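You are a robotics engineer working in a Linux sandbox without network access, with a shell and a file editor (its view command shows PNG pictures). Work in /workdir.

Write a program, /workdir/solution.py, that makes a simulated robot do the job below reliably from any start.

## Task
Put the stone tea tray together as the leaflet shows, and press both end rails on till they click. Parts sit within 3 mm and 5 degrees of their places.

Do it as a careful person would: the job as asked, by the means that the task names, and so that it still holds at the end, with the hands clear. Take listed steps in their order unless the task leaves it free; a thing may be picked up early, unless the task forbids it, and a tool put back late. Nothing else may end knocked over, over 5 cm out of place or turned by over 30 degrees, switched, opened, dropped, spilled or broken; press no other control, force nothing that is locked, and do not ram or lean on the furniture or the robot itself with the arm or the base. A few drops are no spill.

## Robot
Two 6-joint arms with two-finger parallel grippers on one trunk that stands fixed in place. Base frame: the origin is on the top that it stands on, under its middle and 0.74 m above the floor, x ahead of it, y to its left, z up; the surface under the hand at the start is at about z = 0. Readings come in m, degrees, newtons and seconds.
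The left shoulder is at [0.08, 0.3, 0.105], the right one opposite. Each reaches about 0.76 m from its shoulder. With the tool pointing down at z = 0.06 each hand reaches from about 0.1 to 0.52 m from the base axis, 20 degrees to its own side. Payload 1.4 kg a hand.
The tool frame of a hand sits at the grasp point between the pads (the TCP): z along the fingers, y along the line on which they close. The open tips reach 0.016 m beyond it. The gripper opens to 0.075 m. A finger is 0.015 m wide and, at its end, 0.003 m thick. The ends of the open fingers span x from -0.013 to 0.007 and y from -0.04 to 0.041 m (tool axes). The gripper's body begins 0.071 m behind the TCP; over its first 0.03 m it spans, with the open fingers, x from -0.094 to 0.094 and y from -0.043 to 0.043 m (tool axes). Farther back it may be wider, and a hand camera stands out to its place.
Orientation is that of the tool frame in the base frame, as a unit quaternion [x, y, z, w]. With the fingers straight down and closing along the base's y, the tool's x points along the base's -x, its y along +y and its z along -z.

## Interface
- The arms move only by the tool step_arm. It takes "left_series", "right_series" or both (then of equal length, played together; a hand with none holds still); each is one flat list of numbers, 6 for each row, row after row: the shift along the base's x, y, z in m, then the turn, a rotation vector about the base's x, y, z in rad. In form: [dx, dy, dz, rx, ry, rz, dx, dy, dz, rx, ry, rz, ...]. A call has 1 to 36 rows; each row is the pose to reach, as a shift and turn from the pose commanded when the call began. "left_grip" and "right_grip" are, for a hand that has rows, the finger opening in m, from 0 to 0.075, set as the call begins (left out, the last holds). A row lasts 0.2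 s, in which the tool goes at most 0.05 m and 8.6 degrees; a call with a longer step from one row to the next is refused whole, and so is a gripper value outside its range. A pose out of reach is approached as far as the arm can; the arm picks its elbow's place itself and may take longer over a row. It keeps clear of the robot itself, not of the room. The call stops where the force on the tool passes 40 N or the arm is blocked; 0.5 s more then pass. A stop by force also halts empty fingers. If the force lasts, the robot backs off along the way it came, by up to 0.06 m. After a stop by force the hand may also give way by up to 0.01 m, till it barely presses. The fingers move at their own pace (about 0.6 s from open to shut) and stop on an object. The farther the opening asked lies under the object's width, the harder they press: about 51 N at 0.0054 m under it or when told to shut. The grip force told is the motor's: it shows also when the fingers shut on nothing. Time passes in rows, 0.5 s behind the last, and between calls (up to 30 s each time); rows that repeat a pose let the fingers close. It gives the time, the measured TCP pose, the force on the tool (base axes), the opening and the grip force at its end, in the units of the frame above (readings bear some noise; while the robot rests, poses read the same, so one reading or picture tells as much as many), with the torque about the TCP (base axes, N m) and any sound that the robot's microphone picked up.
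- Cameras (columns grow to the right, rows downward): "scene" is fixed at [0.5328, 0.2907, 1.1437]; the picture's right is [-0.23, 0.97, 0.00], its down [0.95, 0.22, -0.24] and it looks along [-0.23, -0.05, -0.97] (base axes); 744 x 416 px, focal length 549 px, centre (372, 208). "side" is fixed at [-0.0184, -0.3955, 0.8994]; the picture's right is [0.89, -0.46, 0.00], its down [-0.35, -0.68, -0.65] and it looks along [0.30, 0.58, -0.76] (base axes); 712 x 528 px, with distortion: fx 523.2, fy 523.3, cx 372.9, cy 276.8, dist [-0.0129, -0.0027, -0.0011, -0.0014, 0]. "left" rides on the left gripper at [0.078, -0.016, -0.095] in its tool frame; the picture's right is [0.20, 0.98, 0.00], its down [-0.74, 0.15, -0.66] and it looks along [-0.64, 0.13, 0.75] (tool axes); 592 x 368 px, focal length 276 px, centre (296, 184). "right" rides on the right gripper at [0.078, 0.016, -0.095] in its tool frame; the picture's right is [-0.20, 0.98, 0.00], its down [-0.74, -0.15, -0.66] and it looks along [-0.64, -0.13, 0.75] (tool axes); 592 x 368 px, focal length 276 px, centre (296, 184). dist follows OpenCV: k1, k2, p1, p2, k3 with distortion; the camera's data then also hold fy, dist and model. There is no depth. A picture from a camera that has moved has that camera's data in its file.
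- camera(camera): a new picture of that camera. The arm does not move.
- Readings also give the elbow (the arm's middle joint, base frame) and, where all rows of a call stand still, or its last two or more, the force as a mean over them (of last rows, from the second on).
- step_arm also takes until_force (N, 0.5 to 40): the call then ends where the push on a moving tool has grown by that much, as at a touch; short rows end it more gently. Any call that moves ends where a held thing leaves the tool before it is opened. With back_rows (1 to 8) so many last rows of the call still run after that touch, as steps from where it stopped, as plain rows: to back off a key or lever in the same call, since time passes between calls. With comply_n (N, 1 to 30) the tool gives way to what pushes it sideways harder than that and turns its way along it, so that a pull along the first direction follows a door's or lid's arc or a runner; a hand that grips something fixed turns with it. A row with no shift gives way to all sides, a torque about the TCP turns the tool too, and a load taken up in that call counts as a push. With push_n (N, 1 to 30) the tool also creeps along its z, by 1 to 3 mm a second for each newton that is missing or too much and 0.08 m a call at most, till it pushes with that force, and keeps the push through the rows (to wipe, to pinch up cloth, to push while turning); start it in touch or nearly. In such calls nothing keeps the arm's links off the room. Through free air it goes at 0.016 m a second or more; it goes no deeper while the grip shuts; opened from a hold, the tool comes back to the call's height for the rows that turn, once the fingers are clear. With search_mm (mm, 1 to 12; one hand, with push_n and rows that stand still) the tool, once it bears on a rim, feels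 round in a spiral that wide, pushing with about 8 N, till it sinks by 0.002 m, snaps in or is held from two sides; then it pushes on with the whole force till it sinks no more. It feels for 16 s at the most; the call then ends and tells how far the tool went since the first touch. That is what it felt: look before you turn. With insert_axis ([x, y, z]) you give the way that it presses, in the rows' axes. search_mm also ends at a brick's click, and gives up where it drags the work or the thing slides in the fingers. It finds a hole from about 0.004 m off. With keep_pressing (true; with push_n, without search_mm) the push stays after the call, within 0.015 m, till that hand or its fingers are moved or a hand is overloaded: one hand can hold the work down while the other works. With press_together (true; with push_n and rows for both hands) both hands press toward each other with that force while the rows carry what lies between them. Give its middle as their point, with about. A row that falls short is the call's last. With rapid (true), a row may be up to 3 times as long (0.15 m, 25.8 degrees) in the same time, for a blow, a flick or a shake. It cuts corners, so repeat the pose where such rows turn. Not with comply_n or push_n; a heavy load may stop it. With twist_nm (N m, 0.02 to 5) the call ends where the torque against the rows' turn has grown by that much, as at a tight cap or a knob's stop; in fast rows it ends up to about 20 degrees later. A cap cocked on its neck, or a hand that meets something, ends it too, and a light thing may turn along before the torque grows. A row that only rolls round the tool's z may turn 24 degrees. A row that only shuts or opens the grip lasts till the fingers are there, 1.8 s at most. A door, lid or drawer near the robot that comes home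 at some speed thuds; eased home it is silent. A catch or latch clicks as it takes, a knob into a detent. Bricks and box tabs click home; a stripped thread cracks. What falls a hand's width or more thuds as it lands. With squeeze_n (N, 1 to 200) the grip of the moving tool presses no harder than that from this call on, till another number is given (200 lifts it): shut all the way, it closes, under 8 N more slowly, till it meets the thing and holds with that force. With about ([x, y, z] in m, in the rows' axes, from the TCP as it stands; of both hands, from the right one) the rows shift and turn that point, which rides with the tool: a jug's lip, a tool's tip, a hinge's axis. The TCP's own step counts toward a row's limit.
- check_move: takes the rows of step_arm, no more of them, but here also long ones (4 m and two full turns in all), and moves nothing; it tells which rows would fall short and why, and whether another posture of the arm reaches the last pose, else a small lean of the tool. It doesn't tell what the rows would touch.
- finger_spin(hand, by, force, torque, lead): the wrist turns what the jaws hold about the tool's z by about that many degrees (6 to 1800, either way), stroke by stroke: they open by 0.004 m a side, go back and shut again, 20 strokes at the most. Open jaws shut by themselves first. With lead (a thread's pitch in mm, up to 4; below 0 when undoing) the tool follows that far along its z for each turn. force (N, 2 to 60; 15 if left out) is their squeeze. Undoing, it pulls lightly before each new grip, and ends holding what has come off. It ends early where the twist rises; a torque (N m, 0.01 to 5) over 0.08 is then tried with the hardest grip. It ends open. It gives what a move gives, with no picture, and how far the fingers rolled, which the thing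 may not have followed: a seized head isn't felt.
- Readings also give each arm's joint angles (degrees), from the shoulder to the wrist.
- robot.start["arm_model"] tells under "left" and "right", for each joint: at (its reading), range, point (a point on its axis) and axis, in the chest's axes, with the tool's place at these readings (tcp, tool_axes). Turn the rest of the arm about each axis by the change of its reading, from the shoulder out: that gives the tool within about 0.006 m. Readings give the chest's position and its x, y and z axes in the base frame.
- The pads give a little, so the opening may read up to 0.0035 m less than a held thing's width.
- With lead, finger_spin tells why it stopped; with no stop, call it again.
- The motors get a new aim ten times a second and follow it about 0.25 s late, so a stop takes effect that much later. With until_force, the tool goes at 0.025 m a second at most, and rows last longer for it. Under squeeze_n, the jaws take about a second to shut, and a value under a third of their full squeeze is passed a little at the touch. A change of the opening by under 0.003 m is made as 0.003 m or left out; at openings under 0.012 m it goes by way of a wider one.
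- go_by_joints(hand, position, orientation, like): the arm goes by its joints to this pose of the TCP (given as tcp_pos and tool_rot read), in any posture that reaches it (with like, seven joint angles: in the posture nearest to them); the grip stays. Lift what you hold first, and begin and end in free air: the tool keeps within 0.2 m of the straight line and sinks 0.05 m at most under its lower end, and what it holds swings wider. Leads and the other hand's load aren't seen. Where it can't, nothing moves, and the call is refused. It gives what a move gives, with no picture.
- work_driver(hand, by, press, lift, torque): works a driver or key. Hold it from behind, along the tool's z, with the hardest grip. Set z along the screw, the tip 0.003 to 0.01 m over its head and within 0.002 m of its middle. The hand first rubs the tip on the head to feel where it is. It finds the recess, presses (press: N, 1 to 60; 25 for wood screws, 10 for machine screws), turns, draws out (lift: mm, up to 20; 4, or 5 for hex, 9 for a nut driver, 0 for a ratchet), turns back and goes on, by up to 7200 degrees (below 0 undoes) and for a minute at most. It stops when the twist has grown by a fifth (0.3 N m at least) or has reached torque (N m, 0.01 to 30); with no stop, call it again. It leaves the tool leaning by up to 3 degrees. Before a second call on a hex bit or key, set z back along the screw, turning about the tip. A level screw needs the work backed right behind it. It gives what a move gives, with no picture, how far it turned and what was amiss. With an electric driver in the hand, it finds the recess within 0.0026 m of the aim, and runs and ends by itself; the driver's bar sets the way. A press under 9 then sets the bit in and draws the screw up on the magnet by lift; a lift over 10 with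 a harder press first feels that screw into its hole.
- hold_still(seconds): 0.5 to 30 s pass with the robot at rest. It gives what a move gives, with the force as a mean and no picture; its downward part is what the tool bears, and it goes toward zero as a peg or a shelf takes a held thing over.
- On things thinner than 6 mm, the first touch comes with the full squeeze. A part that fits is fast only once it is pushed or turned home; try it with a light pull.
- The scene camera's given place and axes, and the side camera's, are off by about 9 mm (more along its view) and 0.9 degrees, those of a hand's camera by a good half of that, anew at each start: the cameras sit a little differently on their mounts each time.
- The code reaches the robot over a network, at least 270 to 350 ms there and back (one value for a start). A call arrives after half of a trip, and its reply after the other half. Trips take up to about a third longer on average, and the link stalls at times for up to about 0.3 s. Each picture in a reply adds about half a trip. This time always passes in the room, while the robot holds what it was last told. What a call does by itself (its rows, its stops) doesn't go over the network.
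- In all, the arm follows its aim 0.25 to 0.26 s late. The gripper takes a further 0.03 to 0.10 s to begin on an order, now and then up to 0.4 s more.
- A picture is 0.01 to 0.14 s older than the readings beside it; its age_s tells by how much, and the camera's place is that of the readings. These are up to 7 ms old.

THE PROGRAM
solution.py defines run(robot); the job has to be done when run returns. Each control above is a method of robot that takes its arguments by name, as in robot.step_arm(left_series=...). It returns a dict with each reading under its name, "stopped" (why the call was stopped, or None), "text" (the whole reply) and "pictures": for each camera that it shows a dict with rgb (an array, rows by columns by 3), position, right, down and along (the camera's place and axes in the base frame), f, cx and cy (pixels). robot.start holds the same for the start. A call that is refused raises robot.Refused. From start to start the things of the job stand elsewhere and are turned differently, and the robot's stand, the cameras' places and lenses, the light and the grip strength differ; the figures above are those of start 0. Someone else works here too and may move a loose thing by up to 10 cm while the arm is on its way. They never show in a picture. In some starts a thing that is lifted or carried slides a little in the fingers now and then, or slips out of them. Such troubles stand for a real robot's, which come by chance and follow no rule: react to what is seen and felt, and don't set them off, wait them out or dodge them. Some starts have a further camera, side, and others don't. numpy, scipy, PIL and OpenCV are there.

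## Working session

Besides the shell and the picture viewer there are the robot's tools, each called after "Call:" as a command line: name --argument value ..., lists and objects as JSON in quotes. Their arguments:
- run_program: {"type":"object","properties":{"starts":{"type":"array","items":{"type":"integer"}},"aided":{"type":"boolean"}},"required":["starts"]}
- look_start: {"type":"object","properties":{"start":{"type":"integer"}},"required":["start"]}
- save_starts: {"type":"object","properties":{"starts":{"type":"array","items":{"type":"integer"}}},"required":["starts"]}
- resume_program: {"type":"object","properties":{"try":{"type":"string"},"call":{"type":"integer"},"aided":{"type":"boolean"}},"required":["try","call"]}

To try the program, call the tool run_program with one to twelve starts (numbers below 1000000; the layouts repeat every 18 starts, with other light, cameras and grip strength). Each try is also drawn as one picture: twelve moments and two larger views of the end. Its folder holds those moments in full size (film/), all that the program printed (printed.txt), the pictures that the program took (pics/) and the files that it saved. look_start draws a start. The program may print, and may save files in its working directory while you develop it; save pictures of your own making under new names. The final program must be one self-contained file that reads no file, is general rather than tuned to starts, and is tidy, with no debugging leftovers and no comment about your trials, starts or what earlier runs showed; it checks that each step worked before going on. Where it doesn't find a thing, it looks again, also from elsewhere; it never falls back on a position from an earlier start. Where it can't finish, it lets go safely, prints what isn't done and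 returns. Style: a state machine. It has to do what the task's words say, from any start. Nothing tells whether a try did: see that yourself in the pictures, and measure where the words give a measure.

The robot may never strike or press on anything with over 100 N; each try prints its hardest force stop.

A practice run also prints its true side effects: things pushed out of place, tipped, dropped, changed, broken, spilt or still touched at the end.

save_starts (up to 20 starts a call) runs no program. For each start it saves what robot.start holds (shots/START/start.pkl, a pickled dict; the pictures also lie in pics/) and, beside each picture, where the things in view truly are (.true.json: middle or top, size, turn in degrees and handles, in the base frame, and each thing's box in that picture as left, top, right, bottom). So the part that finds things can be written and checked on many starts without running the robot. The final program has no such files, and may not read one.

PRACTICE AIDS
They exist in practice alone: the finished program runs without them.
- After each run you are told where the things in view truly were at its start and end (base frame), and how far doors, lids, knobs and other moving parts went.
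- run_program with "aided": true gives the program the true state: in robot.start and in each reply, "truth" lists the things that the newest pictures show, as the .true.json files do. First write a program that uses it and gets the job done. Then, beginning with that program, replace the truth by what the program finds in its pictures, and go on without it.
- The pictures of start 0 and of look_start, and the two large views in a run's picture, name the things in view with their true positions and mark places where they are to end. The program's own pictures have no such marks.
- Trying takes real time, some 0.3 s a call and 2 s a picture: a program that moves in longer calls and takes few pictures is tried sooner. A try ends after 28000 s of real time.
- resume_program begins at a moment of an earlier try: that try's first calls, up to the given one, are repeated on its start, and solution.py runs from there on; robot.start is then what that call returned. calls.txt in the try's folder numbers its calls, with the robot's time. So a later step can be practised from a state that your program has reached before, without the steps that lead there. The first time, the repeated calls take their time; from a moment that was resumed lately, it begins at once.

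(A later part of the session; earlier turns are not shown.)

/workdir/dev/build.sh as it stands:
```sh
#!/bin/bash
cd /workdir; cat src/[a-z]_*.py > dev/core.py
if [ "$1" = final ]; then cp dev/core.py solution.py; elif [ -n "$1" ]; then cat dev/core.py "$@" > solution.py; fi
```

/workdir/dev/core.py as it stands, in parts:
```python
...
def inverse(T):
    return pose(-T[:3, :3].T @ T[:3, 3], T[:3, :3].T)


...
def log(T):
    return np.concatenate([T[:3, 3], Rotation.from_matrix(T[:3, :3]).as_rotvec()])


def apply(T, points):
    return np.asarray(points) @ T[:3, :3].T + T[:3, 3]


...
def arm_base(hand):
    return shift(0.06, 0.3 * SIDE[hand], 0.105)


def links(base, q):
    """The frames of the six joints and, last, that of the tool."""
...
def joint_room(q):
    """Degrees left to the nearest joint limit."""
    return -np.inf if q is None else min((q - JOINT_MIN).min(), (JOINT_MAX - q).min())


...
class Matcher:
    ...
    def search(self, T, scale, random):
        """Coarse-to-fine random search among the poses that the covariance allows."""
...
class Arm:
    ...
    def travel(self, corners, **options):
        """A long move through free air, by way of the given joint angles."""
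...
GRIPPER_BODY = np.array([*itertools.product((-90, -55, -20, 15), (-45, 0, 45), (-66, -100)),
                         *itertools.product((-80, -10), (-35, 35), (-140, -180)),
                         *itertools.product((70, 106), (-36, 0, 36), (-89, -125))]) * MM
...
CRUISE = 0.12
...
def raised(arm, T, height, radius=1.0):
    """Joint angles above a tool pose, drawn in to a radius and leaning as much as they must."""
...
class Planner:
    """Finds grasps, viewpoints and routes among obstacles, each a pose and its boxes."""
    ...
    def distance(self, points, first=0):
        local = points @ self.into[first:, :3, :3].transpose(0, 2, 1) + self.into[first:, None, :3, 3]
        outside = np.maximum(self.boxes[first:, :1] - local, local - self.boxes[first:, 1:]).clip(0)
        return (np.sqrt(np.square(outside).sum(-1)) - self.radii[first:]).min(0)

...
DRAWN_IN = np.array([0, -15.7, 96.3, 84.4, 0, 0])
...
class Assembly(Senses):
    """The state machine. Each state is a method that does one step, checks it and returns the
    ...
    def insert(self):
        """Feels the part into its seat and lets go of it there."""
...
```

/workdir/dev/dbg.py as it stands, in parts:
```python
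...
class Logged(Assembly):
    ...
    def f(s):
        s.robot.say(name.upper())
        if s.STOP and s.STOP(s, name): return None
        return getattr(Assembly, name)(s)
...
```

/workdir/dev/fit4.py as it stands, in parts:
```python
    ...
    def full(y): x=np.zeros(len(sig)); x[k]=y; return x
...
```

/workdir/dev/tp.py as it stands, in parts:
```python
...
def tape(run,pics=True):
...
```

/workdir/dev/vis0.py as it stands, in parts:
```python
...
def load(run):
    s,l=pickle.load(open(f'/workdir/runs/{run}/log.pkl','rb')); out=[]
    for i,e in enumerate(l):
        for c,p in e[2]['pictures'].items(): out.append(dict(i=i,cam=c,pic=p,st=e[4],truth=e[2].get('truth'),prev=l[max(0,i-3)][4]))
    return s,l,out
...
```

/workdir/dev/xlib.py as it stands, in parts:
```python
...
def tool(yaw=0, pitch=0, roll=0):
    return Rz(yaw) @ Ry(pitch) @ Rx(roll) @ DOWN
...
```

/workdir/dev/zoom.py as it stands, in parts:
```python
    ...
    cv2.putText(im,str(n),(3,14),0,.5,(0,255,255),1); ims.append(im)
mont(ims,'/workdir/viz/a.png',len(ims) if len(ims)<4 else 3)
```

```bash
cd /workdir; dev/show 016_start2 0 100 190
```

```text
0 0 TAKE_STOCK
7 22     stone tray OK q0.94/0.9/354 [ 0.1  1.5  9.1 -1.  -0.  -0.3] true-est [ 2.6 -5.7  1.   0.9]
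7 22    survey leaflet drip(330,485,3|130) pale(392,-151,169|118) pale(307,-3,176|118) pale(328,-51,-1|117) pale(255,-205,178|117) bear(442,714,37|116) pale(306,38,176|116) bear(334,618,175|
7 22 CHOOSE
7 22 CALIBRATE
10 34     stone tray OK q0.93/0.9/271 [-10.7  -7.2   3.8  -0.9   1.9  -1.8] true-est [ 0.1 -4.7  1.   0.9]
12 40     stone tray OK q0.89/0.8/189 [ 0.8 -1.9  0.1 -0.4  0.3  0. ] true-est [ 0.5 -5.2  1.   0.4]
15 50     stone tray OK q0.93/0.9/146 [ 0.7  0.9 -0.   0.2 -0.2 -0.1] true-est [ 1.1 -4.8  1.   0.4]
17 55     stone tray OK q0.88/0.8/302 [-0.4 -1.9  1.5 -0.4  0.1  0. ] true-est [ 0.1 -4.2  1.   0.3]
19 61     stone tray OK q0.85/0.8/310 [-0.1 -0.5  0.4 -0.1 -0.1  0. ] true-est [ 0.5 -4.6  1.   0.4]
21 66     stone tray OK q0.87/0.8/178 [ 0.3  0.9 -0.5  0.1 -0.1  0. ] true-est [-0.  -4.9  0.9  0.4]
23 74     stone tray OK q0.92/0.9/239 [-0.2 -0.2 -0.2 -0.  -0.1 -0.1] true-est [ 0.2 -5.1  0.9  0.4]
23 74 CHOOSE
23 74    plan end rail left cost 7.3  lean 10 off 42 roll 12 at [135. 385.]
23 74 APPROACH
25 81     end rail OK q0.75/0.5/92 q0.76/0.5/92 [-0.5  0.3  1.8 -0.8 -0.2 -1.3] true-est [-0.  -5.1 -0.6 -0.5]
26 85    ! step_arm None left hand out of reach, approached as far as the arm can: row 15 (row 15: the arm would meet the robot's body; short by 0.001 m and 3.0 degrees)
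28 86     end rail OK q0.88/0.9/73 [ 0.1  0.   0.1  1.  -0.4  0.2] true-est [ 0.1 -5.5 -0.4 -0.7]
29 92    ! step_arm None left hand out of reach, approached as far as the arm can: row 24 (row 24: the arm would meet the robot's body; short by 0.005 m and 2.0 degrees)
29 92       glide [  6.8  -7.4 -61.6] miss [-0.3  1.5  9.5] dq [-1.7 12.5 10.4 -9.3  3.1 25.4] err [ 0.09 -1.86 -1.54  1.54 -0.44 -4.3 ]
30 92     end rail OK q0.90/1.0/98 [ 1.   1.1  0.2 -0.2  0.9 -0.1] true-est [-0.6 -7.  -0.7 -0.5]
31 94    ! step_arm None left hand out of reach, approached as far as the arm can: row 1 (row 1: the arm would meet the robot's body; short by 0.005 m and 2.0 degrees)
31 94       glide [-0.9 -0.1 -8.5] miss [0.9 0.  8.5] dq [ 1.3  2.4  1.2 -1.3  0.1  2.6] err [-1.28 -2.42 -1.21  1.28 -0.09 -2.64]
32 94     end rail OK q0.91/1.0/98 [ 0.   0.  -0.  -0.3  0.   0. ] true-est [-0.6 -7.1 -0.7 -0.5]
33 96    ! step_arm None left hand out of reach, approached as far as the arm can: row 1 (row 1: the arm would meet the robot's body; short by 0.004 m and 2.0 degrees)
33 96       glide [-1.   0.  -8.5] miss [ 1.  -0.   8.5] dq [ 1.5  2.2  1.3 -1.3 -0.   2.4] err [-1.52 -2.24 -1.29  1.34  0.05 -2.35]
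34 96     end rail OK q0.90/1.0/98 [ 0.  -0.  -0.  -0.2 -0.   0. ] true-est [-0.5 -7.1 -0.8 -0.5]
34 96 SETBACK the hand stays 9 mm from its place at the end rail
34 96 RECOVER
36 100       glide [ 0.  0. 30.] miss [ 0.1 -0.1 -1.4] dq [-0.1 -1.1 -6.2  7.3 -0.   0.1] err [ 0.03 -0.2   0.3  -0.32 -0.05  0.15]
36 100 TAKE_STOCK
39 109     stone tray OK q0.94/0.9/354 [-0.  -0.   0.1 -0.   0.  -0. ] true-est [-0.2 -6.1  1.   0.3]
39 109    survey leaflet drip(329,488,6|130) pale(308,-1,177|118) pale(332,-48,0|118) pale(393,-149,169|118) pale(309,40,176|117) pale(258,-205,178|117) bear(329,621,176|116) bear(436,718,38
39 109 CHOOSE
39 109    plan end rail left cost 7.5  lean 10 off 42 roll 12 at [134. 385.]
39 109 APPROACH
41 117     end rail OK q0.95/1.0/69 [ 1.9 -0.   0.1 -2.1 -0.  -1.1] true-est [-2.2 -6.4  0.7 -0.4]
42 119    ! step_arm None left hand out of reach, approached as far as the arm can: row 4 (row 4: the arm would meet the robot's body; short by 0.005 m and 1.0 degrees)
44 120     end rail OK q0.92/1.0/83 [-0.5  0.5  0.3  0.4  0.1  0. ] true-est [-1.4 -6.5  0.5 -0.4]
45 122    ! step_arm None left hand out of reach, approached as far as the arm can: row 6 (row 6: the arm would meet the robot's body; short by 0.006 m and 2.0 degrees)
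45 122       glide [ -3.5 -14.8 -16.1] miss [-0.   3.9  4.2] dq [-3.9  3.4  3.3 -1.1  0.5  4.1] err [ 1.27 -0.72 -0.89  0.42 -0.15 -1.74]
46 122     end rail OK q0.91/1.0/80 [-1.3  0.   0.4  0.1 -0.3 -0.1] true-est [-0.2 -6.6  0.1 -0.4]
47 124    ! step_arm None left hand out of reach, approached as far as the arm can: row 1 (row 1: the arm would meet the robot's body; short by 0.006 m and 1.0 degrees)
47 124       glide [-0.1 -5.3 -4. ] miss [0.1 5.3 4. ] dq [-1.9  0.2  1.  -0.3  0.2  2.3] err [ 1.94 -0.24 -1.05  0.29 -0.24 -2.31]
48 124     end rail OK q0.92/1.0/80 [ 0.  0. -0.  0. -0.  0.] true-est [-0.2 -6.6  0.2 -0.4]
49 126    ! step_arm None left hand out of reach, approached as far as the arm can: row 1 (row 1: the arm would meet the robot's body; short by 0.006 m and 1.0 degrees)
49 126       glide [-0.1 -5.3 -4. ] miss [-0.   5.2  4. ] dq [-2.   0.2  1.  -0.3  0.3  2.3] err [ 1.97 -0.24 -1.04  0.31 -0.26 -2.35]
50 126     end rail OK q0.91/1.0/80 [-0.  0. -0. -0. -0. -0.] true-est [-0.2 -6.6  0.2 -0.4]
50 126 SETBACK the hand stays 7 mm from its place at the end rail
50 126 RECOVER
52 130       glide [ 0.  0. 30.] miss [ 1.  -0.5 -2.5] dq [-0.1 -1.3 -6.1  7.4 -0.   0.1] err [-0.52 -0.19  0.52 -0.63  0.03  0.63]
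52 130 TAKE_STOCK
55 139     stone tray OK q0.94/0.9/354 [-0. -0.  0. -0.  0. -0.] true-est [ 0.2 -5.9  1.   0.4]
55 139    survey leaflet drip(328,486,4|130) pale(397,-150,170|118) pale(257,-206,177|118) pale(310,-1,176|118) pale(330,-47,0|117) pale(305,41,176|117) bear(436,719,37|116) bear(326,620,175
55 139 CHOOSE
55 139    plan end rail left cost 7.5  lean 10 off 42 roll 12 at [134. 384.]
55 139 APPROACH
57 147     end rail OK q0.92/1.0/70 [ 0.8  0.  -0.1  1.6 -0.1 -1.1] true-est [-0.9 -6.2  1.2 -0.4]
58 150    ! step_arm None left hand out of reach, approached as far as the arm can: row 7 (row 7: the arm would meet the robot's body; short by 0.005 m and 4.0 degrees)
60 151     end rail OK q0.91/1.0/55 [-1.2  0.2  1.4 -0.1 -0.  -0. ] true-est [ 0.5 -7.   0.1 -0.4]
61 155    ! step_arm None left hand out of reach, approached as far as the arm can: row 16 (row 16: the arm would meet the robot's body; short by 0.005 m and 1.0 degrees)
61 155       glide [  0.1 -14.3 -61.3] miss [0.3 1.8 7.6] dq [-5.7 13.4 10.3 -7.9  2.9 14.8] err [ 0.68 -1.65 -1.19  1.23 -0.41 -2.05]
62 155     end rail OK q0.92/1.0/87 [ 1.8  0.3 -0.4 -1.   0.2  0.1] true-est [-1.2 -8.   0.3 -0.4]
63 157    ! step_arm None left hand out of reach, approached as far as the arm can: row 1 (row 1: the arm would meet the robot's body; short by 0.007 m and 2.0 degrees)
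63 157       glide [-0.9  0.1 -7.7] miss [ 0.9 -0.1  7.6] dq [ 0.8  1.3  1.3 -1.6 -0.   0.5] err [-0.78 -1.32 -1.31  1.59  0.04 -0.48]
64 157     end rail OK q0.92/1.0/87 [ 0.1  0.  -0.2 -0.4 -0.1  0. ] true-est [-1.2 -7.8  0.4 -0.4]
65 158    ! step_arm None left hand out of reach, approached as far as the arm can: row 1 (row 1: the arm would meet the robot's body; short by 0.006 m and 2.0 degrees)
65 158       glide [-1.1  0.1 -7.9] miss [ 1.1 -0.1  7.9] dq [ 1.   0.9  1.5 -1.7 -0.2  0.2] err [-1.01 -0.95 -1.49  1.75  0.17 -0.22]
66 158     end rail OK q0.91/1.0/87 [ 0.  -0.  -0.1 -0.2 -0.1  0. ] true-est [-1.2 -7.6  0.5 -0.4]
66 158 SETBACK the hand stays 8 mm from its place at the end rail
66 158 RECOVER
68 163       glide [ 0.  0. 30.] miss [-0.2 -0.3 -0.6] dq [-0.1 -1.3 -6.1  7.4 -0.   0.1] err [-0.15 -0.44  0.22 -0.15  0.07  0.14]
68 163 TAKE_STOCK
72 175     stone tray OK q0.94/0.9/354 [-0. -0.  0. -0.  0. -0.] true-est [ 0.4 -6.8  1.1  0.3]
72 175    survey leaflet drip(329,488,6|130) pale(397,-150,169|118) pale(330,-48,0|118) pale(260,-205,178|118) pale(310,-1,177|118) bear(322,620,175|116) bear(436,718,37|115) pale(311,40,176
72 175 CHOOSE
72 175    plan end rail left cost 0.0  lean 0 off 45 roll 0 at [144.  42.]
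72 175 APPROACH
76 192     end rail OK q0.82/0.9/99 q0.82/0.9/99 [0.4 1.2 0.5 0.1 0.1 0.5] true-est [ 1.9 -6.6  0.6  0.5]
78 195     end rail OK q0.80/0.8/99 [-0.4 -0.6  0.2 -0.2  0.1  0.1] true-est [ 2.6 -6.2  0.5  0.5]
79 198       glide [  1.5  -1.3 -19.5] miss [-0.7  1.1 -1. ] dq [-0.1  1.6  3.1 -4.9  0.5  0.4] err [ 0.   -0.05  0.36 -0.1  -0.15 -0.02]
80 198     end rail OK q0.79/0.8/87 q0.79/0.8/88 [-0.4 -0.2  0.  -0.2  0.1  0. ] true-est [ 2.8 -6.2  0.5  0.5]
80 198 GRASP
82 203       glide [-0.  0. 25.] miss [-0.2 -0.  -0.1] dq [ 0.  -1.8 -4.1  5.9 -0.  -0. ] err [-0.04 -0.11  0.04 -0.01  0.    0.03]
82 203 ALIGN
84 209     end rail OK q0.89/1.0/44 [-0.1 -0.1  0.2  0.1 -0.1  0.1] true-est [-6.2 -1.3  0.9  0.8]
84 209     stone tray OK q0.95/1.0/92 [ 0. -0. -0. -0.  0. -0.] true-est [ 1.  -6.9  1.1  0.3]
85 212       glide [  0.6   0.2 -15.8] miss [-0.8 -0.2 -0.7] dq [ 0.1  0.7  2.8 -3.2  0.   0.3] err [ 0.01 -0.1   0.28 -0.11 -0.12 -0.24]
86 212     end rail OK q0.92/1.0/44 [ 0.  0. -0.  0. -0.  0.] true-est [-6.5 -1.4 -0.4  0.6]
86 212     stone tray OK q0.94/1.0/91 [ 0.  -0.7  0.6 -0.2 -0.  -0. ] true-est [ 1.1 -7.   1.1  0.3]
86 212 INSERT
88 221    height 10.2 force [-2.0, 0.4, 3.1]
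88 221    height 10.2 force [-2.0, 0.4, 3.1]
90 225       glide [-0.  -0.  20.8] miss [-1.1  0.1 -1.7] dq [-0.  -0.4 -4.2  4.7 -0.   0. ] err [ 0.07 -0.17  0.56 -0.35 -0.06 -0.02]
90 225 SETBACK the end rail stays 10 mm above its seat
90 225 ALIGN
```

```bash
cd /workdir && dev/show 016_start5 20 100 190
```

```text
21 70     stone tray OK q0.92/0.9/273 [-0.8  0.5 -0.   0.   0.  -0.2] true-est [-4.9  5.9  1.  -0. ]
23 76     stone tray OK q0.86/0.8/98 [ 0.1 -0.1 -0.2 -0.  -0.  -0. ] true-est [-4.9  5.8  1.  -0. ]
23 76 CHOOSE
23 76    plan end rail left cost 0.2  lean 0 off 45 roll 0 at [211. 303.]
23 76 APPROACH
25 80     end rail OK q0.95/1.0/92 [-0.7  1.   0.  -1.1  0.   0.1] true-est [-2.6  5.8  1.1 -1. ]
27 85     end rail OK q0.89/0.9/99 [-1.  -0.3  1.4 -0.2 -0.7 -0.2] true-est [-1.7  6.9  0.  -0.8]
28 88       glide [  0.7  -1.5 -17.8] miss [-0.2  0.5 -0.8] dq [-1.1  1.4  3.5 -4.9  0.5  1.4] err [ 0.08  0.2   0.15 -0.14  0.02 -0.34]
29 88     end rail OK q0.80/0.9/86 [-0.1 -0.5  0.2 -0.5 -0.   0. ] true-est [-1.9  7.1  0.  -0.8]
29 88 GRASP
31 92       glide [-0. -0. 25.] miss [-0.9 -0.3 -0.2] dq [ 0.  -1.5 -5.1  6.5 -0.  -0. ] err [-0.12 -0.61  0.27  0.06 -0.02  0.01]
31 92 ALIGN
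32 94    ! step_arm stopped in row 4 (left hand): the held thing left the tool; the commanded pose is now the measured one stopped in row 4 (left hand): the held thing left the tool; the com
32 94 SETBACK the left arm was stopped: stopped in row 4 (left hand): the held thing left the tool; the commanded pose is now the measured one
32 94 RECOVER
33 95 TAKE_STOCK
37 108     stone tray OK q0.92/0.9/389 [-0.   0.1  0.2  0.1  0.1  0. ] true-est [-5.6  7.   1.1 -0.1]
37 108    survey leaflet drip(403,432,0|129) pale(502,-210,5|117) pale(401,-44,5|117) pale(369,-122,5|117) pale(372,-265,0|117) pale(374,18,-1|117) bear(474,582,172|114) bear(252,649,59|111)
37 108 CHOOSE
37 108    plan end rail left cost 0.2  lean 0 off 45 roll 0 at [209. 312.]
37 108 APPROACH
40 121     end rail OK q0.94/1.0/92 [-3.7  1.1 -0.3 -1.   0.  -0.4] true-est [-1.7  6.8  1.4 -0.2]
42 126     end rail OK q0.88/1.0/99 [-0.3 -0.8  1.3 -0.5 -0.5 -0.1] true-est [-1.4  7.9  0.5 -0.1]
43 129       glide [  1.5  -0.1 -18. ] miss [0.1 0.1 0.6] dq [-0.4  1.1  3.7 -5.2  0.3  0.8] err [-0.11 -0.17 -0.02  0.14  0.   -0.17]
44 129     end rail OK q0.88/0.9/86 [ 0.2 -0.3 -0.  -0.1  0.   0.1] true-est [-1.8  7.6  0.6 -0.2]
44 129 GRASP
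46 134       glide [-0. -0. 25.] miss [-1.1  0.4 -1. ] dq [-0.  -1.4 -5.1  6.5 -0.   0. ] err [ 0.05 -0.14  0.27 -0.01  0.07 -0.19]
46 134 ALIGN
48 139     end rail OK q0.91/1.0/42 [ 0.1 -0.1  0.2  0.2 -0.1  0.1] true-est [6.2 6.6 1.3 0.1] TILT 1
48 139     stone tray OK q0.97/1.0/74 [-0.2  0.5  0.3 -0.   0.1 -0. ] true-est [-5.6  6.9  1.1 -0. ]
49 142       glide [  0.3  -1.9 -12.9] miss [ 0.3 -0.  -0.9] dq [-0.2  0.1  2.8 -3.1 -0.2  0.3] err [ 0.01  0.32 -0.16  0.07 -0.06 -0.14]
50 142     end rail OK q0.86/1.0/43 [ 0. -0. -0.  0. -0. -0.] true-est [ 5.9  7.6  1.2 -0.9] TILT 2
50 142     stone tray OK q0.97/1.0/78 [ 1.  -0.3 -0.  -0.1 -0.1  0.1] true-est [-5.7  6.5  1.1 -0. ]
50 142 INSERT
52 152    height 2.4 force [0.9, -0.8, -0.3]
53 154       glide [ 0.2 -0.7 -6.4] miss [0.  0.4 5.5] dq [-0.2  0.5  0.9 -1.2  0.2  0.3] err [-0.12 -0.45 -0.73  0.93  0.11  0.03]
53 154    height 1.5 force [1.6, -0.6, 4.9]
53 154    height 1.5 force [1.6, -0.6, 4.9]
56 159       glide [-0. -0. 30.] miss [-1.1 -0.2 -0.2] dq [-0.  -0.8 -5.9  6.7 -0.   0. ] err [-0.1  -0.2   0.23  0.01  0.1  -0.  ]
56 159 INSPECT
58 162     stone tray OK q0.95/1.0/218 [-0.1 -0.2 -0.3  0.   0.   0.1] true-est [-5.5  6.6  1.1 -0. ]
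58 162     end rail OK q0.87/0.9/99 [-0.2  0.1 -0.2 -0.  -0.1 -0.1] true-est [ 5.7  5.4  0.9 -1. ]
58 162 PRESS
60 170    ! step_arm None heard: snap
62 174       glide [-0. -0. 30.] miss [-0.6  0.4  0.1] dq [-0.  -0.3 -6.4  6.7 -0.   0. ] err [ 0.06 -0.16  0.19 -0.06  0.03  0.09]
62 174 CHOOSE
62 174    plan end rail left cost 0.1  lean 0 off 45 roll 0 at [163.  59.]
62 174 APPROACH
64 181     end rail OK q0.92/1.0/92 [ 2.1  2.3 -0.5 -1.4  0.1  0.4] true-est [-5.9  6.9  1.5 -0.9]
66 186     end rail OK q0.89/0.8/99 [-1.2 -1.3  1.5  0.7 -0.6 -0. ] true-est [-4.6  8.1  0.3 -0.9]
67 188       glide [ 1.7 -1.2  2.3] miss [ 0.2  0.5 -0.5] dq [ 0.8  0.9 -1.4  1.2 -0.7 -0.5] err [ 0.16  0.11  0.02  0.07 -0.14 -0.02]
68 188     end rail OK q0.88/0.8/99 [ 0.1  0.1 -0.1  0.2 -0.  -0. ] true-est [-4.6  8.1  0.3 -0.9]
69 191       glide [ -0.2  -0.4 -19.6] miss [ 0.4  1.6 -1.2] dq [-0.1  1.5  3.2 -4.7 -0.  -0.1] err [ 0.03  0.19  0.21 -0.02  0.03 -0.03]
70 191     end rail OK q0.82/0.8/83 [-0.2 -0.4  0.1 -0.1  0.   0.1] true-est [-4.6  8.3  0.2 -0.9]
70 191 GRASP
72 196       glide [-0.  0. 25.] miss [ 0.1  0.4 -0.6] dq [ 0.1 -1.9 -4.1  6.   0.  -0.1] err [ 0.04 -0.03  0.12 -0.07 -0.   -0.14]
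72 196 ALIGN
74 202     end rail OK q0.91/1.0/41 [-0.  -0.1  0.   0.1 -0.1 -0.1] true-est [ 8.1  5.7  1.7 -0.6] TILT 1
74 202     stone tray OK q0.96/1.0/118 [ 0.3  0.  -0.1  0.  -0.   0. ] true-est [-5.3  6.9  1.2 -0.1]
75 205       glide [  0.9   0.3 -15.5] miss [-1.9  0.1 -0.8] dq [ 0.1  0.2  3.1 -3.1  0.2  0.5] err [-0.1  -0.12  0.41 -0.06 -0.09 -0.17]
76 205     end rail OK q0.92/0.9/41 [ 0.  0.  0. -0. -0.  0.] true-est [ 8.   5.4  0.1 -0.8]
76 205     stone tray OK q0.96/1.0/116 [ 0.1  0.3  0.3 -0.  -0.  -0. ] true-est [-5.4  6.8  1.2 -0.1]
76 205 INSERT
78 214    height 11.6 force [-0.8, 0.4, 2.9]
78 214    height 11.6 force [-0.8, 0.4, 2.9]
80 218       glide [-0.  0. 20.] miss [-0.3  0.1  0.2] dq [ 0.   0.  -4.6  4.6  0.  -0. ] err [-0.07  0.01 -0.07  0.13  0.12  0.  ]
80 218 SETBACK the end rail stays 12 mm above its seat
80 218 ALIGN
82 220     end rail OK q0.92/1.0/42 [ 0.   0.  -0.1  0.1 -0.1 -0.1] true-est [ 7.9  5.5  0.9 -0.2]
82 220     stone tray OK q0.89/0.7/138 q0.89/0.7/138 q0.89/0.7/138 [-0.3  0.7 -0.2  0.1 -0.  -0.1] true-est [-5.4  6.7  1.2 -0.1]
83 223       glide [  0.4  -1.3 -14.6] miss [-1.9  1.1 -1.6] dq [-0.3  0.3  2.9 -3.1  0.4  0.1] err [ 0.   -0.1   0.61 -0.09 -0.17  0.27]
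84 223     end rail OK q0.93/0.9/42 [ 0.  0. -0. -0. -0.  0.] true-est [ 8.8  5.8  0.  -0.4]
84 223     stone tray OK q0.95/0.9/133 [ 0.2 -0.  -0.   0.   0.   0.1] true-est [-5.5  6.7  1.2 -0.1]
85 226       glide [ 2.1 -0.9  1.6] miss [ 0.4  0.6 -1. ] dq [-0.   0.1 -0.6  0.   0.2 -0.2] err [ 0.2  -0.16  0.42 -0.41  0.04  0.02]
86 226     end rail OK q0.87/0.9/42 [ 0. -0.  0.  0. -0.  0.] true-est [ 8.3  6.2  1.  -0.2]
86 226     stone tray OK q0.96/1.0/124 [ 0.2 -0.3  0.  -0.   0.   0. ] true-est [-5.5  6.8  1.2 -0.1]
86 226 INSERT
88 236    height 2.1 force [0.3, -0.6, -1.3]
89 238       glide [-0.3 -0.4 -6.1] miss [0.  0.1 5.2] dq [-0.1  0.5  0.7 -0.8  0.2  0.3] err [-0.07 -0.59 -0.34  0.44 -0.08 -0.06]
89 238    height 1.3 force [-0.5, 0.1, 1.4]
89 238    height 1.3 force [-0.5, 0.1, 1.4]
92 243       glide [-0.  0. 30.] miss [-0.  -0.5  0.6] dq [ 0.  -0.1 -6.7  6.8  0.  -0. ] err [-0.06  0.16 -0.41  0.32 -0.02  0.03]
92 243 INSPECT
94 246     stone tray OK q0.97/1.0/98 [ 0.1 -0.3  0.2 -0.1 -0.1 -0. ] true-est [-5.5  6.8  1.2 -0.1]
94 246     end rail OK q0.88/0.9/99 [-0.2  0.  -0.2 -0.1 -0.1 -0.1] true-est [ 8.1  5.5  0.8 -1. ]
94 246 PRESS
96 257    ! step_arm None heard: snap
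98 262       glide [-0.  0. 30.] miss [-0.4 -0.   0.3] dq [ 0.  -0.3 -6.4  6.7 -0.  -0. ] err [-0.04 -0.13  0.12 -0.05  0.01  0.02]
98 262 CHOOSE
98 262 FINISH
```

```bash
cd /workdir && ls dev; cat dev/tp.py; grep -l "robot's body" -r runs/*/log.txt runs/*/printed.txt 2>/dev/null | head; grep -rl check_move runs/*/calls.txt | head
```

```text
an1.py
build.sh
cal14.py
core.py
dbg.py
fit1.py
fit2.py
fit3.py
fit4.py
fit5.py
geo1.py
getx.py
held.py
kin_check.py
leaf.py
masks.py
mont.py
rect.py
replay.py
show
t1.py
t2.py
t3.py
t4.py
t5.py
t6.py
t7.py
tp.py
tri.py
truth.py
vis0.py
x1.py
x2.py
xcal.py
xlib.py
zoom.py
import pickle,cv2
def tape(run,pics=True):
    f=open(f'/workdir/runs/{run}/tape.pkl','rb')
    while True:
        try: o=pickle.load(f)
        except EOFError: return
        for p in o.get('pictures',{}).values():
            if pics: p['rgb']=cv2.imdecode(p['rgb'],1)
        yield o
runs/016_start2/log.txt
runs/004_start7/calls.txt
```

View /workdir/runs/016_start2/film.png

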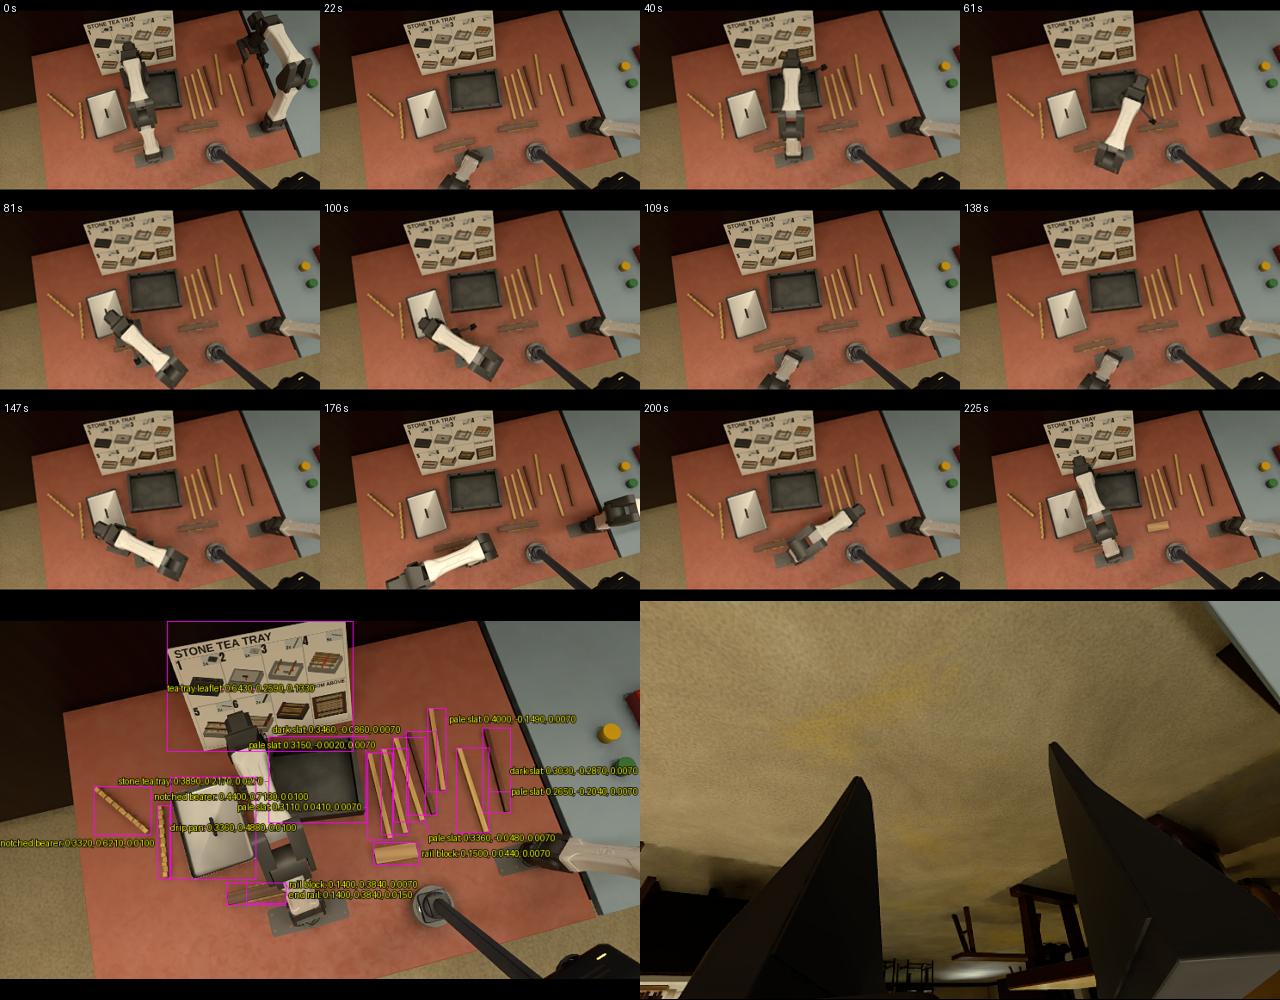

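```bash
cd /workdir && grep -n check_move runs/004_start7/calls.txt | head -3; ls runs/004_start7; grep -n -i -A3 "short\|reach" runs/004_start7/printed.txt | head -40; cat > /tmp/c.py <<'EOF'
import sys; sys.path.insert(0,'/workdir/dev')
from core import *
from tp import tape
np.set_printoptions(precision=1, suppress=True, linewidth=200)
for n,o in enumerate(tape('016_start2',False)):
    if n in (26,29,31,42,45,47,58,61,63,65):
        r=o['left_joint angles']; q=np.array([-r[0],r[1],r[3],r[4],r[5]-90,r[6]])
        F=links(arm_base('left'),q); P=Planner([])
        pts=apply(F[6],GRIPPER_BODY); d=P.distance(pts,1)
        fa=np.linspace(F[2,:3,3],F[3,:3,3],5)
        print(n,q,np.array(o['left_tcp_pos'])*1e3,'body %.1f'%(d.min()*1e3),GRIPPER_BODY[d.argmin()]*1e3,pts[d.argmin()]*1e3,'forearm',P.distance(fa,1)*1e3, F[4,:3,3]*1e3)
EOF
python3 /tmp/c.py
```

```text
24:24 45.4 s check_move
25:25 45.7 s check_move
calls.txt
film
film.png
log.pkl
pics
printed.txt
solution.py
3:UNREACHABLE [0.5407 0.1228 0.0909] None
4:UNREACHABLE [0.541  0.2251 0.0909] None
5:UNREACHABLE [0.3099 0.222  0.1608] [-13.0889  20.518   76.5608  97.5484  -3.3602  12.6575]
6:UNREACHABLE [0.4449 0.1464 0.0751] [-18.5747  62.6821  23.0586 103.7481  -3.1709  18.3114]
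7-4 left cmd [0.265 0.16  0.087] err mm [2.3 0.2 1.2] dq [-0.   -0.71  0.1  -0.58  0.51  0.17] F [0.5, -0.6, 0.7] q [-30.  23.  93.  84.  -3.  10.]  
8-6 left cmd [0.355 0.3   0.138] err mm [-0.1 -3.  -2.8] dq [-0.27  0.5  -0.05 -0.02 -0.54  0.37] F [1.4, -0.4, -0.8] q [-14.   7.  96.  79.  10. -76.]  
9-8 left cmd [0.3  0.4  0.14] err mm [-1.3 -0.3 -3.3] dq [-0.28  0.4   0.47 -0.04  0.41 -0.29] F [-0.9, 0.1, -0.9] q [ 19.   6.  94.  79.   0. -19.]  
--
18:left hand would fall short: row 1 (row 1: joint 4, 6 at its end (1 is at the shoulder); short by 0.404 m and 0.0 degrees; no clear posture reaches the last pose from here)
19:every row is in reach
26 [ 46.5 -30.9 128.1  83.9  -3.   17.5] [136.9 349.4 122.1] body 46.2 [ 15.  45. -66.] [ 88.2 358.6 186.2] forearm [177.  180.8 182.1 199.7 230.4] [152.  396.9 286.4]
29 [ 44.9 -20.3 136.9  76.   -0.3  38.6] [142.5 342.3  69.8] body 17.8 [ 15.  45. -66.] [106.8 343.6 142.6] forearm [198.9 174.8 166.6 176.1 201.3] [172.1 411.7 224.3]
31 [ 44.9 -20.3 136.9  76.   -0.3  38.6] [142.5 342.2  69.8] body 17.8 [ 15.  45. -66.] [106.8 343.6 142.6] forearm [198.9 174.8 166.6 176.1 201.3] [172.1 411.7 224.3]
42 [ 51.4 -22.9 135.6  74.9  -1.4  35.3] [145.  359.1  76.1] body 24.6 [ 15.  45. -66.] [103.5 354.7 146. ] forearm [195.5 175.3 168.6 179.3 205.4] [157.7 422.4 235.6]
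45 [ 48.9 -20.  138.1  74.3  -1.   37.8] [141.  347.3  63.9] body 15.4 [ 15.  45. -66.] [104.  346.8 136.3] forearm [199.  173.6 164.1 172.4 196.9] [164.  419.2 218.3]
47 [ 48.9 -20.  138.1  74.3  -1.   37.8] [141.  347.3  63.9] body 15.4 [ 15.  45. -66.] [104.  346.8 136.3] forearm [199.  173.6 164.1 172.4 196.9] [164.  419.2 218.3]
58 [ 50.  -30.5 127.7  82.9  -2.3  28.4] [143.9 357.1 122.1] body 45.6 [ 15.  45. -66.] [ 94.8 353.1 186.7] forearm [173.1 181.3 183.1 201.  232. ] [147.7 404.5 287.3]
61 [ 45.  -18.8 136.8  76.2   0.2  41.2] [142.7 342.7  68. ] body 18.5 [ 15.  45. -66.] [109.2 342.6 142. ] forearm [199.4 175.4 167.4 177.  202.2] [174.  414.  221.1]
63 [ 45.  -18.8 136.8  76.2   0.2  41.2] [142.7 342.7  67.9] body 18.5 [ 15.  45. -66.] [109.2 342.6 142. ] forearm [199.4 175.4 167.4 177.  202.2] [174.  414.  221.1]
65 [ 45.  -18.8 136.8  76.2   0.2  41.2] [142.7 342.7  67.9] body 18.5 [ 15.  45. -66.] [109.2 342.6 142. ] forearm [199.4 175.4 167.4 177.  202.2] [174.  414.  221.1]
```

```bash
cd /workdir && cat > /tmp/cm.py <<'EOF'
def run(robot):
    import pickle
    A = Assembly(robot); out = []; rnd = np.random.default_rng(1)
    for arm, n in zip(A.arms, (900, 200)):
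        arm.travel([raised(arm, arm.tool.world, CRUISE), DRAWN_IN])
        start = links(arm.base, arm.aim)[6]
        while n:
            q = np.array([rnd.uniform(-95, 95), rnd.uniform(-45, 25), rnd.uniform(95, 165), 0, rnd.uniform(-15, 15), rnd.uniform(-112, 112)])
            q[3] = 180 - q[1] - q[2] + rnd.uniform(-32, 32)
            T = links(arm.base, q)[6]
            if joint_room(q) < 2 or not 0.02 < T[2, 3] < 0.16 or np.linalg.norm((T - arm.base)[:2, 3]) > 0.17: continue
            rows = []
            for qq in np.linspace(arm.aim, q, 5)[1:]:
                T = links(arm.base, qq)[6]; rows.append(np.concatenate([T[:3, 3] - start[:3, 3], log(T @ inverse(start))[3:]]))
            try: r = robot.check_move(**{arm.hand + '_series': np.ravel(rows).tolist()})
            except robot.Refused as e: print('refused', e); r = {'text': 'refused'}
            out.append((arm.hand, q, r['text'], list(r))); n -= 1
    pickle.dump(out, open('cm.pkl', 'wb'))
EOF
dev/build.sh /tmp/cm.py
```

```text
(no output)
```

Call:
run_program --starts '[2]'

```text
start 2: the program ran to its end; ended at 367 s after 1104 calls; force stops 0; side effects: none; picture: runs/017_start2/film.png
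truly, at the start (base frame, m): stone tea tray middle [0.389, 0.217, 0.027], turned -97.0 degrees; drip pan middle [0.336, 0.488, 0.01], turned 4.0 degrees; notched bearer middle [0.332, 0.621, 0.01], turned -95.0 degrees; notched bearer middle [0.44, 0.713, 0.01], turned -53.0 degrees; pale slat middle [0.315, -0.002, 0.007], turned -3.0 degrees; dark slat middle [0.346, -0.086, 0.007], turned -1.0 degrees; pale slat middle [0.311, 0.041, 0.007], turned -3.0 degrees; pale slat middle [0.265, -0.204, 0.007], turned -2.0 degrees; pale slat middle [0.336, -0.048, 0.007], turned 0.0 degrees; dark slat middle [0.303, -0.287, 0.007], turned 174.0 degrees; pale slat middle [0.4, -0.149, 0.007], turned -10.0 degrees; end rail middle [0.14, 0.384, 0.015], turned -2.0 degrees; end rail middle [0.15, 0.044, 0.015], turned -5.0 degrees; tea tray leaflet middle [0.643, 0.259, 0.133], turned -92.0 degrees; rail block middle [0.14, 0.384, 0.007], turned -92.0 degrees; yellow tea caddy middle [0.32, -0.62, 0.017], turned -90.0 degrees
truly, at the end (base frame, m): stone tea tray middle [0.389, 0.217, 0.027], turned -97.0 degrees; drip pan middle [0.336, 0.488, 0.01], turned 4.0 degrees; notched bearer middle [0.332, 0.621, 0.01], turned -95.0 degrees; notched bearer middle [0.44, 0.713, 0.01], turned -53.0 degrees; pale slat middle [0.315, -0.002, 0.007], turned -3.0 degrees; dark slat middle [0.346, -0.086, 0.007], turned -1.0 degrees; pale slat middle [0.311, 0.041, 0.007], turned -3.0 degrees; pale slat middle [0.265, -0.204, 0.007], turned -2.0 degrees; pale slat middle [0.336, -0.048, 0.007], turned 0.0 degrees; dark slat middle [0.303, -0.287, 0.007], turned 174.0 degrees; pale slat middle [0.4, -0.149, 0.007], turned -10.0 degrees; end rail middle [0.14, 0.384, 0.015],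 turned -2.0 degrees; end rail middle [0.15, 0.044, 0.015], turned -5.0 degrees; rail block middle [0.14, 0.384, 0.007], turned -92.0 degrees; rail block middle [0.15, 0.044, 0.007], turned -95.0 degrees; green tea caddy middle [0.22, -0.62, 0.017], turned -90.0 degrees
```

```bash
cd /workdir; cat > /tmp/c.py <<'EOF'
import sys,re,pickle,collections; sys.path.insert(0,'/workdir/dev')
from core import *
D=pickle.load(open('runs/017_start2/cm.pkl','rb'))
print(D[0][3])
print(collections.Counter(re.sub(r'[\d.]+','#',d[2]) for d in D).most_common(12))
ok=np.array(['row 4' not in d[2] and not re.search(r'rows? .*4 \(',d[2]) for d in D]); print(ok.mean())
EOF
python3 /tmp/c.py
```

```text
['stopped', 'text', 'every row is in reach', 'pictures']
[('every row is in reach', 470), ("left hand would fall short: row # (row #: the arm would meet the robot's body; short by # m and # degrees; no clear posture reaches the last pose from here)", 165), ("left hand would fall short: row #, # (row #: the arm would meet the robot's body; short by # m and # degrees; no clear posture reaches the last pose from here)", 162), ("right hand would fall short: row #, # (row #: the arm would meet the robot's body; short by # m and # degrees; no clear posture reaches the last pose from here)", 43), ("left hand would fall short: row # (row #: the arm would meet the robot's body; short by # m and # degrees; no clear posture reaches the last pose from here; it does with the tool turned by [-#, #, -#] degrees about the base axes)", 40), ("left hand would fall short: row # (row #: the arm would meet the robot's body; short by # m and # degrees; no clear posture reaches the last pose from here; it does with the tool turned by [#, #, #] degrees about the base axes)", 39), ("right hand would fall short: row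 # (row #: the arm would meet the robot's body; short by # m and # degrees; no clear posture reaches the last pose from here)", 34), ("left hand would fall short: row # (row #: the arm would meet the robot's body; short by # m and # degrees; no clear posture reaches the last pose from here; it does with the tool turned by [-#, #, #] degrees about the base axes)", 33), ("left hand would fall short: row # (row #: the arm would meet the robot's body; short by # m and # degrees; no clear posture reaches the last pose from here; it does with the tool turned by [#, #, -#] degrees about the base axes)", 31), ("left hand would fall short: row # (row #: the arm would meet the robot's body; short by # m and # degrees; no clear posture reaches the last pose from here; it does with the tool turned by [-#, -#, -#] degrees about the base axes)", 10), ("left hand would fall short: row # (row #: the arm would meet the robot's body; short by # m and # degrees; no clear posture reaches the last pose from here; it does with the tool turned by [-#, -#, #] degrees about the base axes)", 10), ("right hand would fall short: row # (row #: the arm would meet the robot's body; short by # m and # degrees; no clear posture reaches the last pose from here; it does with the tool turned by [-#, #, #] degrees about the base axes)", 10)]
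0.42727272727272725
```

```bash
cd /workdir && cat > /tmp/c.py <<'EOF'
import sys,re,pickle,collections; sys.path.insert(0,'/workdir/dev')
from core import *
from scipy.optimize import minimize
np.set_printoptions(precision=1, suppress=True, linewidth=200)
D=pickle.load(open('runs/017_start2/cm.pkl','rb'))
ok=np.array(['every' in d[2] for d in D]); Q=np.array([d[1] for d in D]); left=np.array([d[0]=='left' for d in D])
F=np.array([links(np.eye(4),q) for q in Q])
img=np.full((800,1200,3),255,np.uint8)
def plot(k,x,y,name):
    ox,oy=(k%3)*400,(k//3)*400
    for a,b,o in zip(x,y,ok): cv2.circle(img,(int(ox+20+360*(a-x.min())/np.ptp(x)),int(oy+380-350*(b-y.min())/np.ptp(y))),2,(0,160,0) if o else (0,0,255),-1)
    cv2.putText(img,name+' x %.0f..%.0f y %.0f..%.0f'%(x.min(),x.max(),y.min(),y.max()),(ox+5,oy+15),0,0.4,(0,0,0))
def inj(p): return np.array([apply(inverse(f[0])@f[6],p) for f in F])*1e3
w=inj((-0.044,0,-0.07)); t=inj((0,0,0)); w2=inj((-0.044,0,-0.166))
plot(0,w[:,0],w[:,2],'palm'); plot(1,t[:,0],t[:,2],'tcp'); plot(2,w2[:,0],w2[:,2],'wrist'); plot(3,Q[:,5],w[:,0],'q6 vs palm x'); plot(4,Q[:,0],w[:,0],'q1 vs palm x'); plot(5,Q[:,1],Q[:,2],'q2 q3')
cv2.imwrite('viz/a.png',img)
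EOF
python3 /tmp/c.py
```

```text
(no output)
```

View /workdir/viz/a.png

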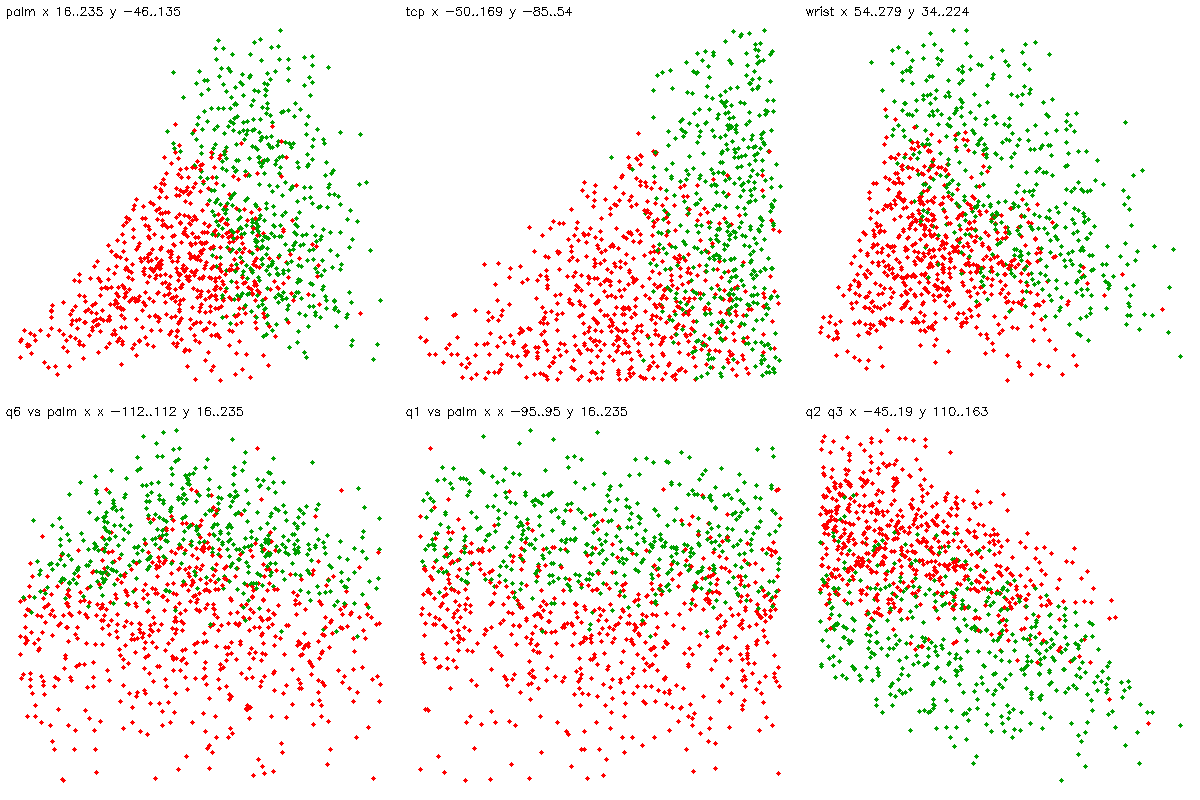

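```bash
cd /workdir && cat > /tmp/c.py <<'EOF'
import sys,re,pickle,collections; sys.path.insert(0,'/workdir/dev')
from core import *
from scipy.optimize import minimize
np.set_printoptions(precision=1, suppress=True, linewidth=200)
D=pickle.load(open('runs/017_start2/cm.pkl','rb'))
ok=np.array(['every' in d[2] for d in D]); Q=np.array([d[1] for d in D]); left=np.array([d[0]=='left' for d in D])
F=np.array([links(np.eye(4),q) for q in Q]); F[:,:,:3,3]*=1e3
sg=np.where(left,1,-1)
def marg(x,K,M):
    P=x[:4*K].reshape(K,4); S=x[4*K:].reshape(M,3)
    pts=np.einsum('nij,nkj->nki',F[:,6,:3,:3],P[None,:,:3]*np.stack([np.ones(len(sg)),sg,np.ones(len(sg))],1)[:,None])+F[:,6,None,:3,3]
    c=np.stack([F[:,0,:3,:3]@np.array([s[0],0,s[1]]) for s in S],1)
    r=S[:,2].copy(); r[0]=50
    d=np.linalg.norm(pts[:,:,None]-c[:,None],axis=-1)-P[None,:,3,None]-r[None,None]
    return d.reshape(len(d),-1).min(1)
def loss(x,K,M,s): return np.logaddexp(0,-marg(x,K,M)*np.where(ok,1,-1)/s).sum()
for K,M,x in ((2,1,[80,-16,-100,40, -30,0,-60,60, 10,0,50]),(3,2,[80,-16,-100,40, -30,0,-70,60, 0,0,-10,30, 10,0,50, 0,-60,50]),(4,2,[80,-16,-100,40, -30,30,-70,40,-30,-30,-70,40, 0,0,-10,30, 10,0,50, 0,-60,50])):
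    x=np.array(x,float)
    for s in (8,3,1.5): x=minimize(loss,x,args=(K,M,s),method='Powell',options=dict(maxiter=30)).x
    m=marg(x,K,M); bad=(m>0)!=ok
    print(x[:4*K].reshape(K,4),x[4*K:].reshape(M,3),bad.sum(),np.sort(m[bad]))
EOF
python3 /tmp/c.py
```

```text
[[141.6 -30.8 -44.3  92.9]
 [-31.3  -2.1 -55.5 214.2]] [[-105.1  -92.1   50. ]] 88 [-23.4 -20.7 -16.3 -14.5 -13.7 -12.2 -11.4 -11.1 -11.  -10.   -9.2  -8.9  -8.4  -7.7  -7.5  -7.4  -6.9  -6.9  -6.8  -6.3  -5.8  -5.5  -5.4  -5.2  -5.2  -4.7  -4.6  -4.1  -3.6  -2.7  -2.7  -2.5  -2.4
  -2.3  -1.9  -1.8  -1.8  -1.8  -1.6  -1.4  -1.3  -1.2  -0.6  -0.2   0.    0.2   1.4   1.6   1.8   2.3   2.4   2.5   3.2   3.2   3.8   4.8   5.3   5.4   5.6   6.    6.7   7.    7.2   7.3   7.3   7.9
   8.    8.    8.2   9.1   9.6   9.7   9.8  11.1  11.4  12.1  12.1  12.5  15.   15.6  16.8  17.6  17.9  24.9  30.   36.6  43.5  59. ]
[[ 87.1 -23.7 -76.8  23.8]
 [-32.6  -3.4 -62.3  88. ]
 [ 46.   78.1  40.6 -25.3]] [[ -0.9  -6.8  50. ]
 [ 31.5 -72.3  46.6]] 86 [-23.  -18.8 -15.3 -14.1 -12.4 -10.6  -9.8  -9.7  -9.2  -8.6  -8.5  -8.2  -8.   -7.2  -7.1  -6.4  -6.2  -5.8  -5.5  -5.4  -5.   -4.4  -3.9  -3.9  -3.9  -3.8  -3.3  -2.9  -2.9  -2.7  -2.6  -2.3  -2.3
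  -2.2  -2.   -1.9  -1.4  -1.2  -0.7  -0.3  -0.1   0.1   0.1   0.3   0.5   0.5   1.2   1.3   1.3   1.4   2.6   3.1   3.3   3.3   3.6   3.7   3.8   4.2   5.1   6.    6.2   6.3   6.4   6.7   7.5   7.7
   8.    8.9   9.9  10.   10.   10.   10.1  11.   11.3  11.8  12.6  12.7  14.   14.2  15.   17.   19.7  22.1  25.   43.7]
[[ 82.2 -21.1 -79.5  21.4]
 [-25.8  16.1 -43.6  59.8]
 [-55.5 -34.5 -86.1  63.9]
 [-11.3 -15.6 -34.9  51.5]] [[  5.4  -3.7  50. ]
 [ 24.5 -68.8  56.3]] 86 [-19.6 -19.3 -17.8 -10.9 -10.1  -8.9  -8.8  -8.3  -8.2  -8.   -7.9  -7.6  -7.4  -7.3  -7.3  -7.2  -6.8  -6.7  -6.3  -6.2  -5.9  -4.8  -4.2  -3.8  -3.8  -3.5  -3.3  -3.   -2.9  -2.6  -2.3  -2.2  -2.
  -2.   -1.9  -1.5  -1.1  -0.9  -0.9  -0.8  -0.7  -0.2  -0.2   0.    0.1   0.2   0.2   0.2   1.7   2.5   2.9   3.    3.5   3.9   4.7   5.1   5.3   5.7   5.9   6.2   6.4   6.5   6.5   6.6   7.4   7.6
   7.7   8.2   8.5   9.3   9.7   9.8  10.9  11.7  12.4  13.8  14.2  14.4  14.7  15.7  18.3  20.8  27.9  34.2  40.   55.1]
```

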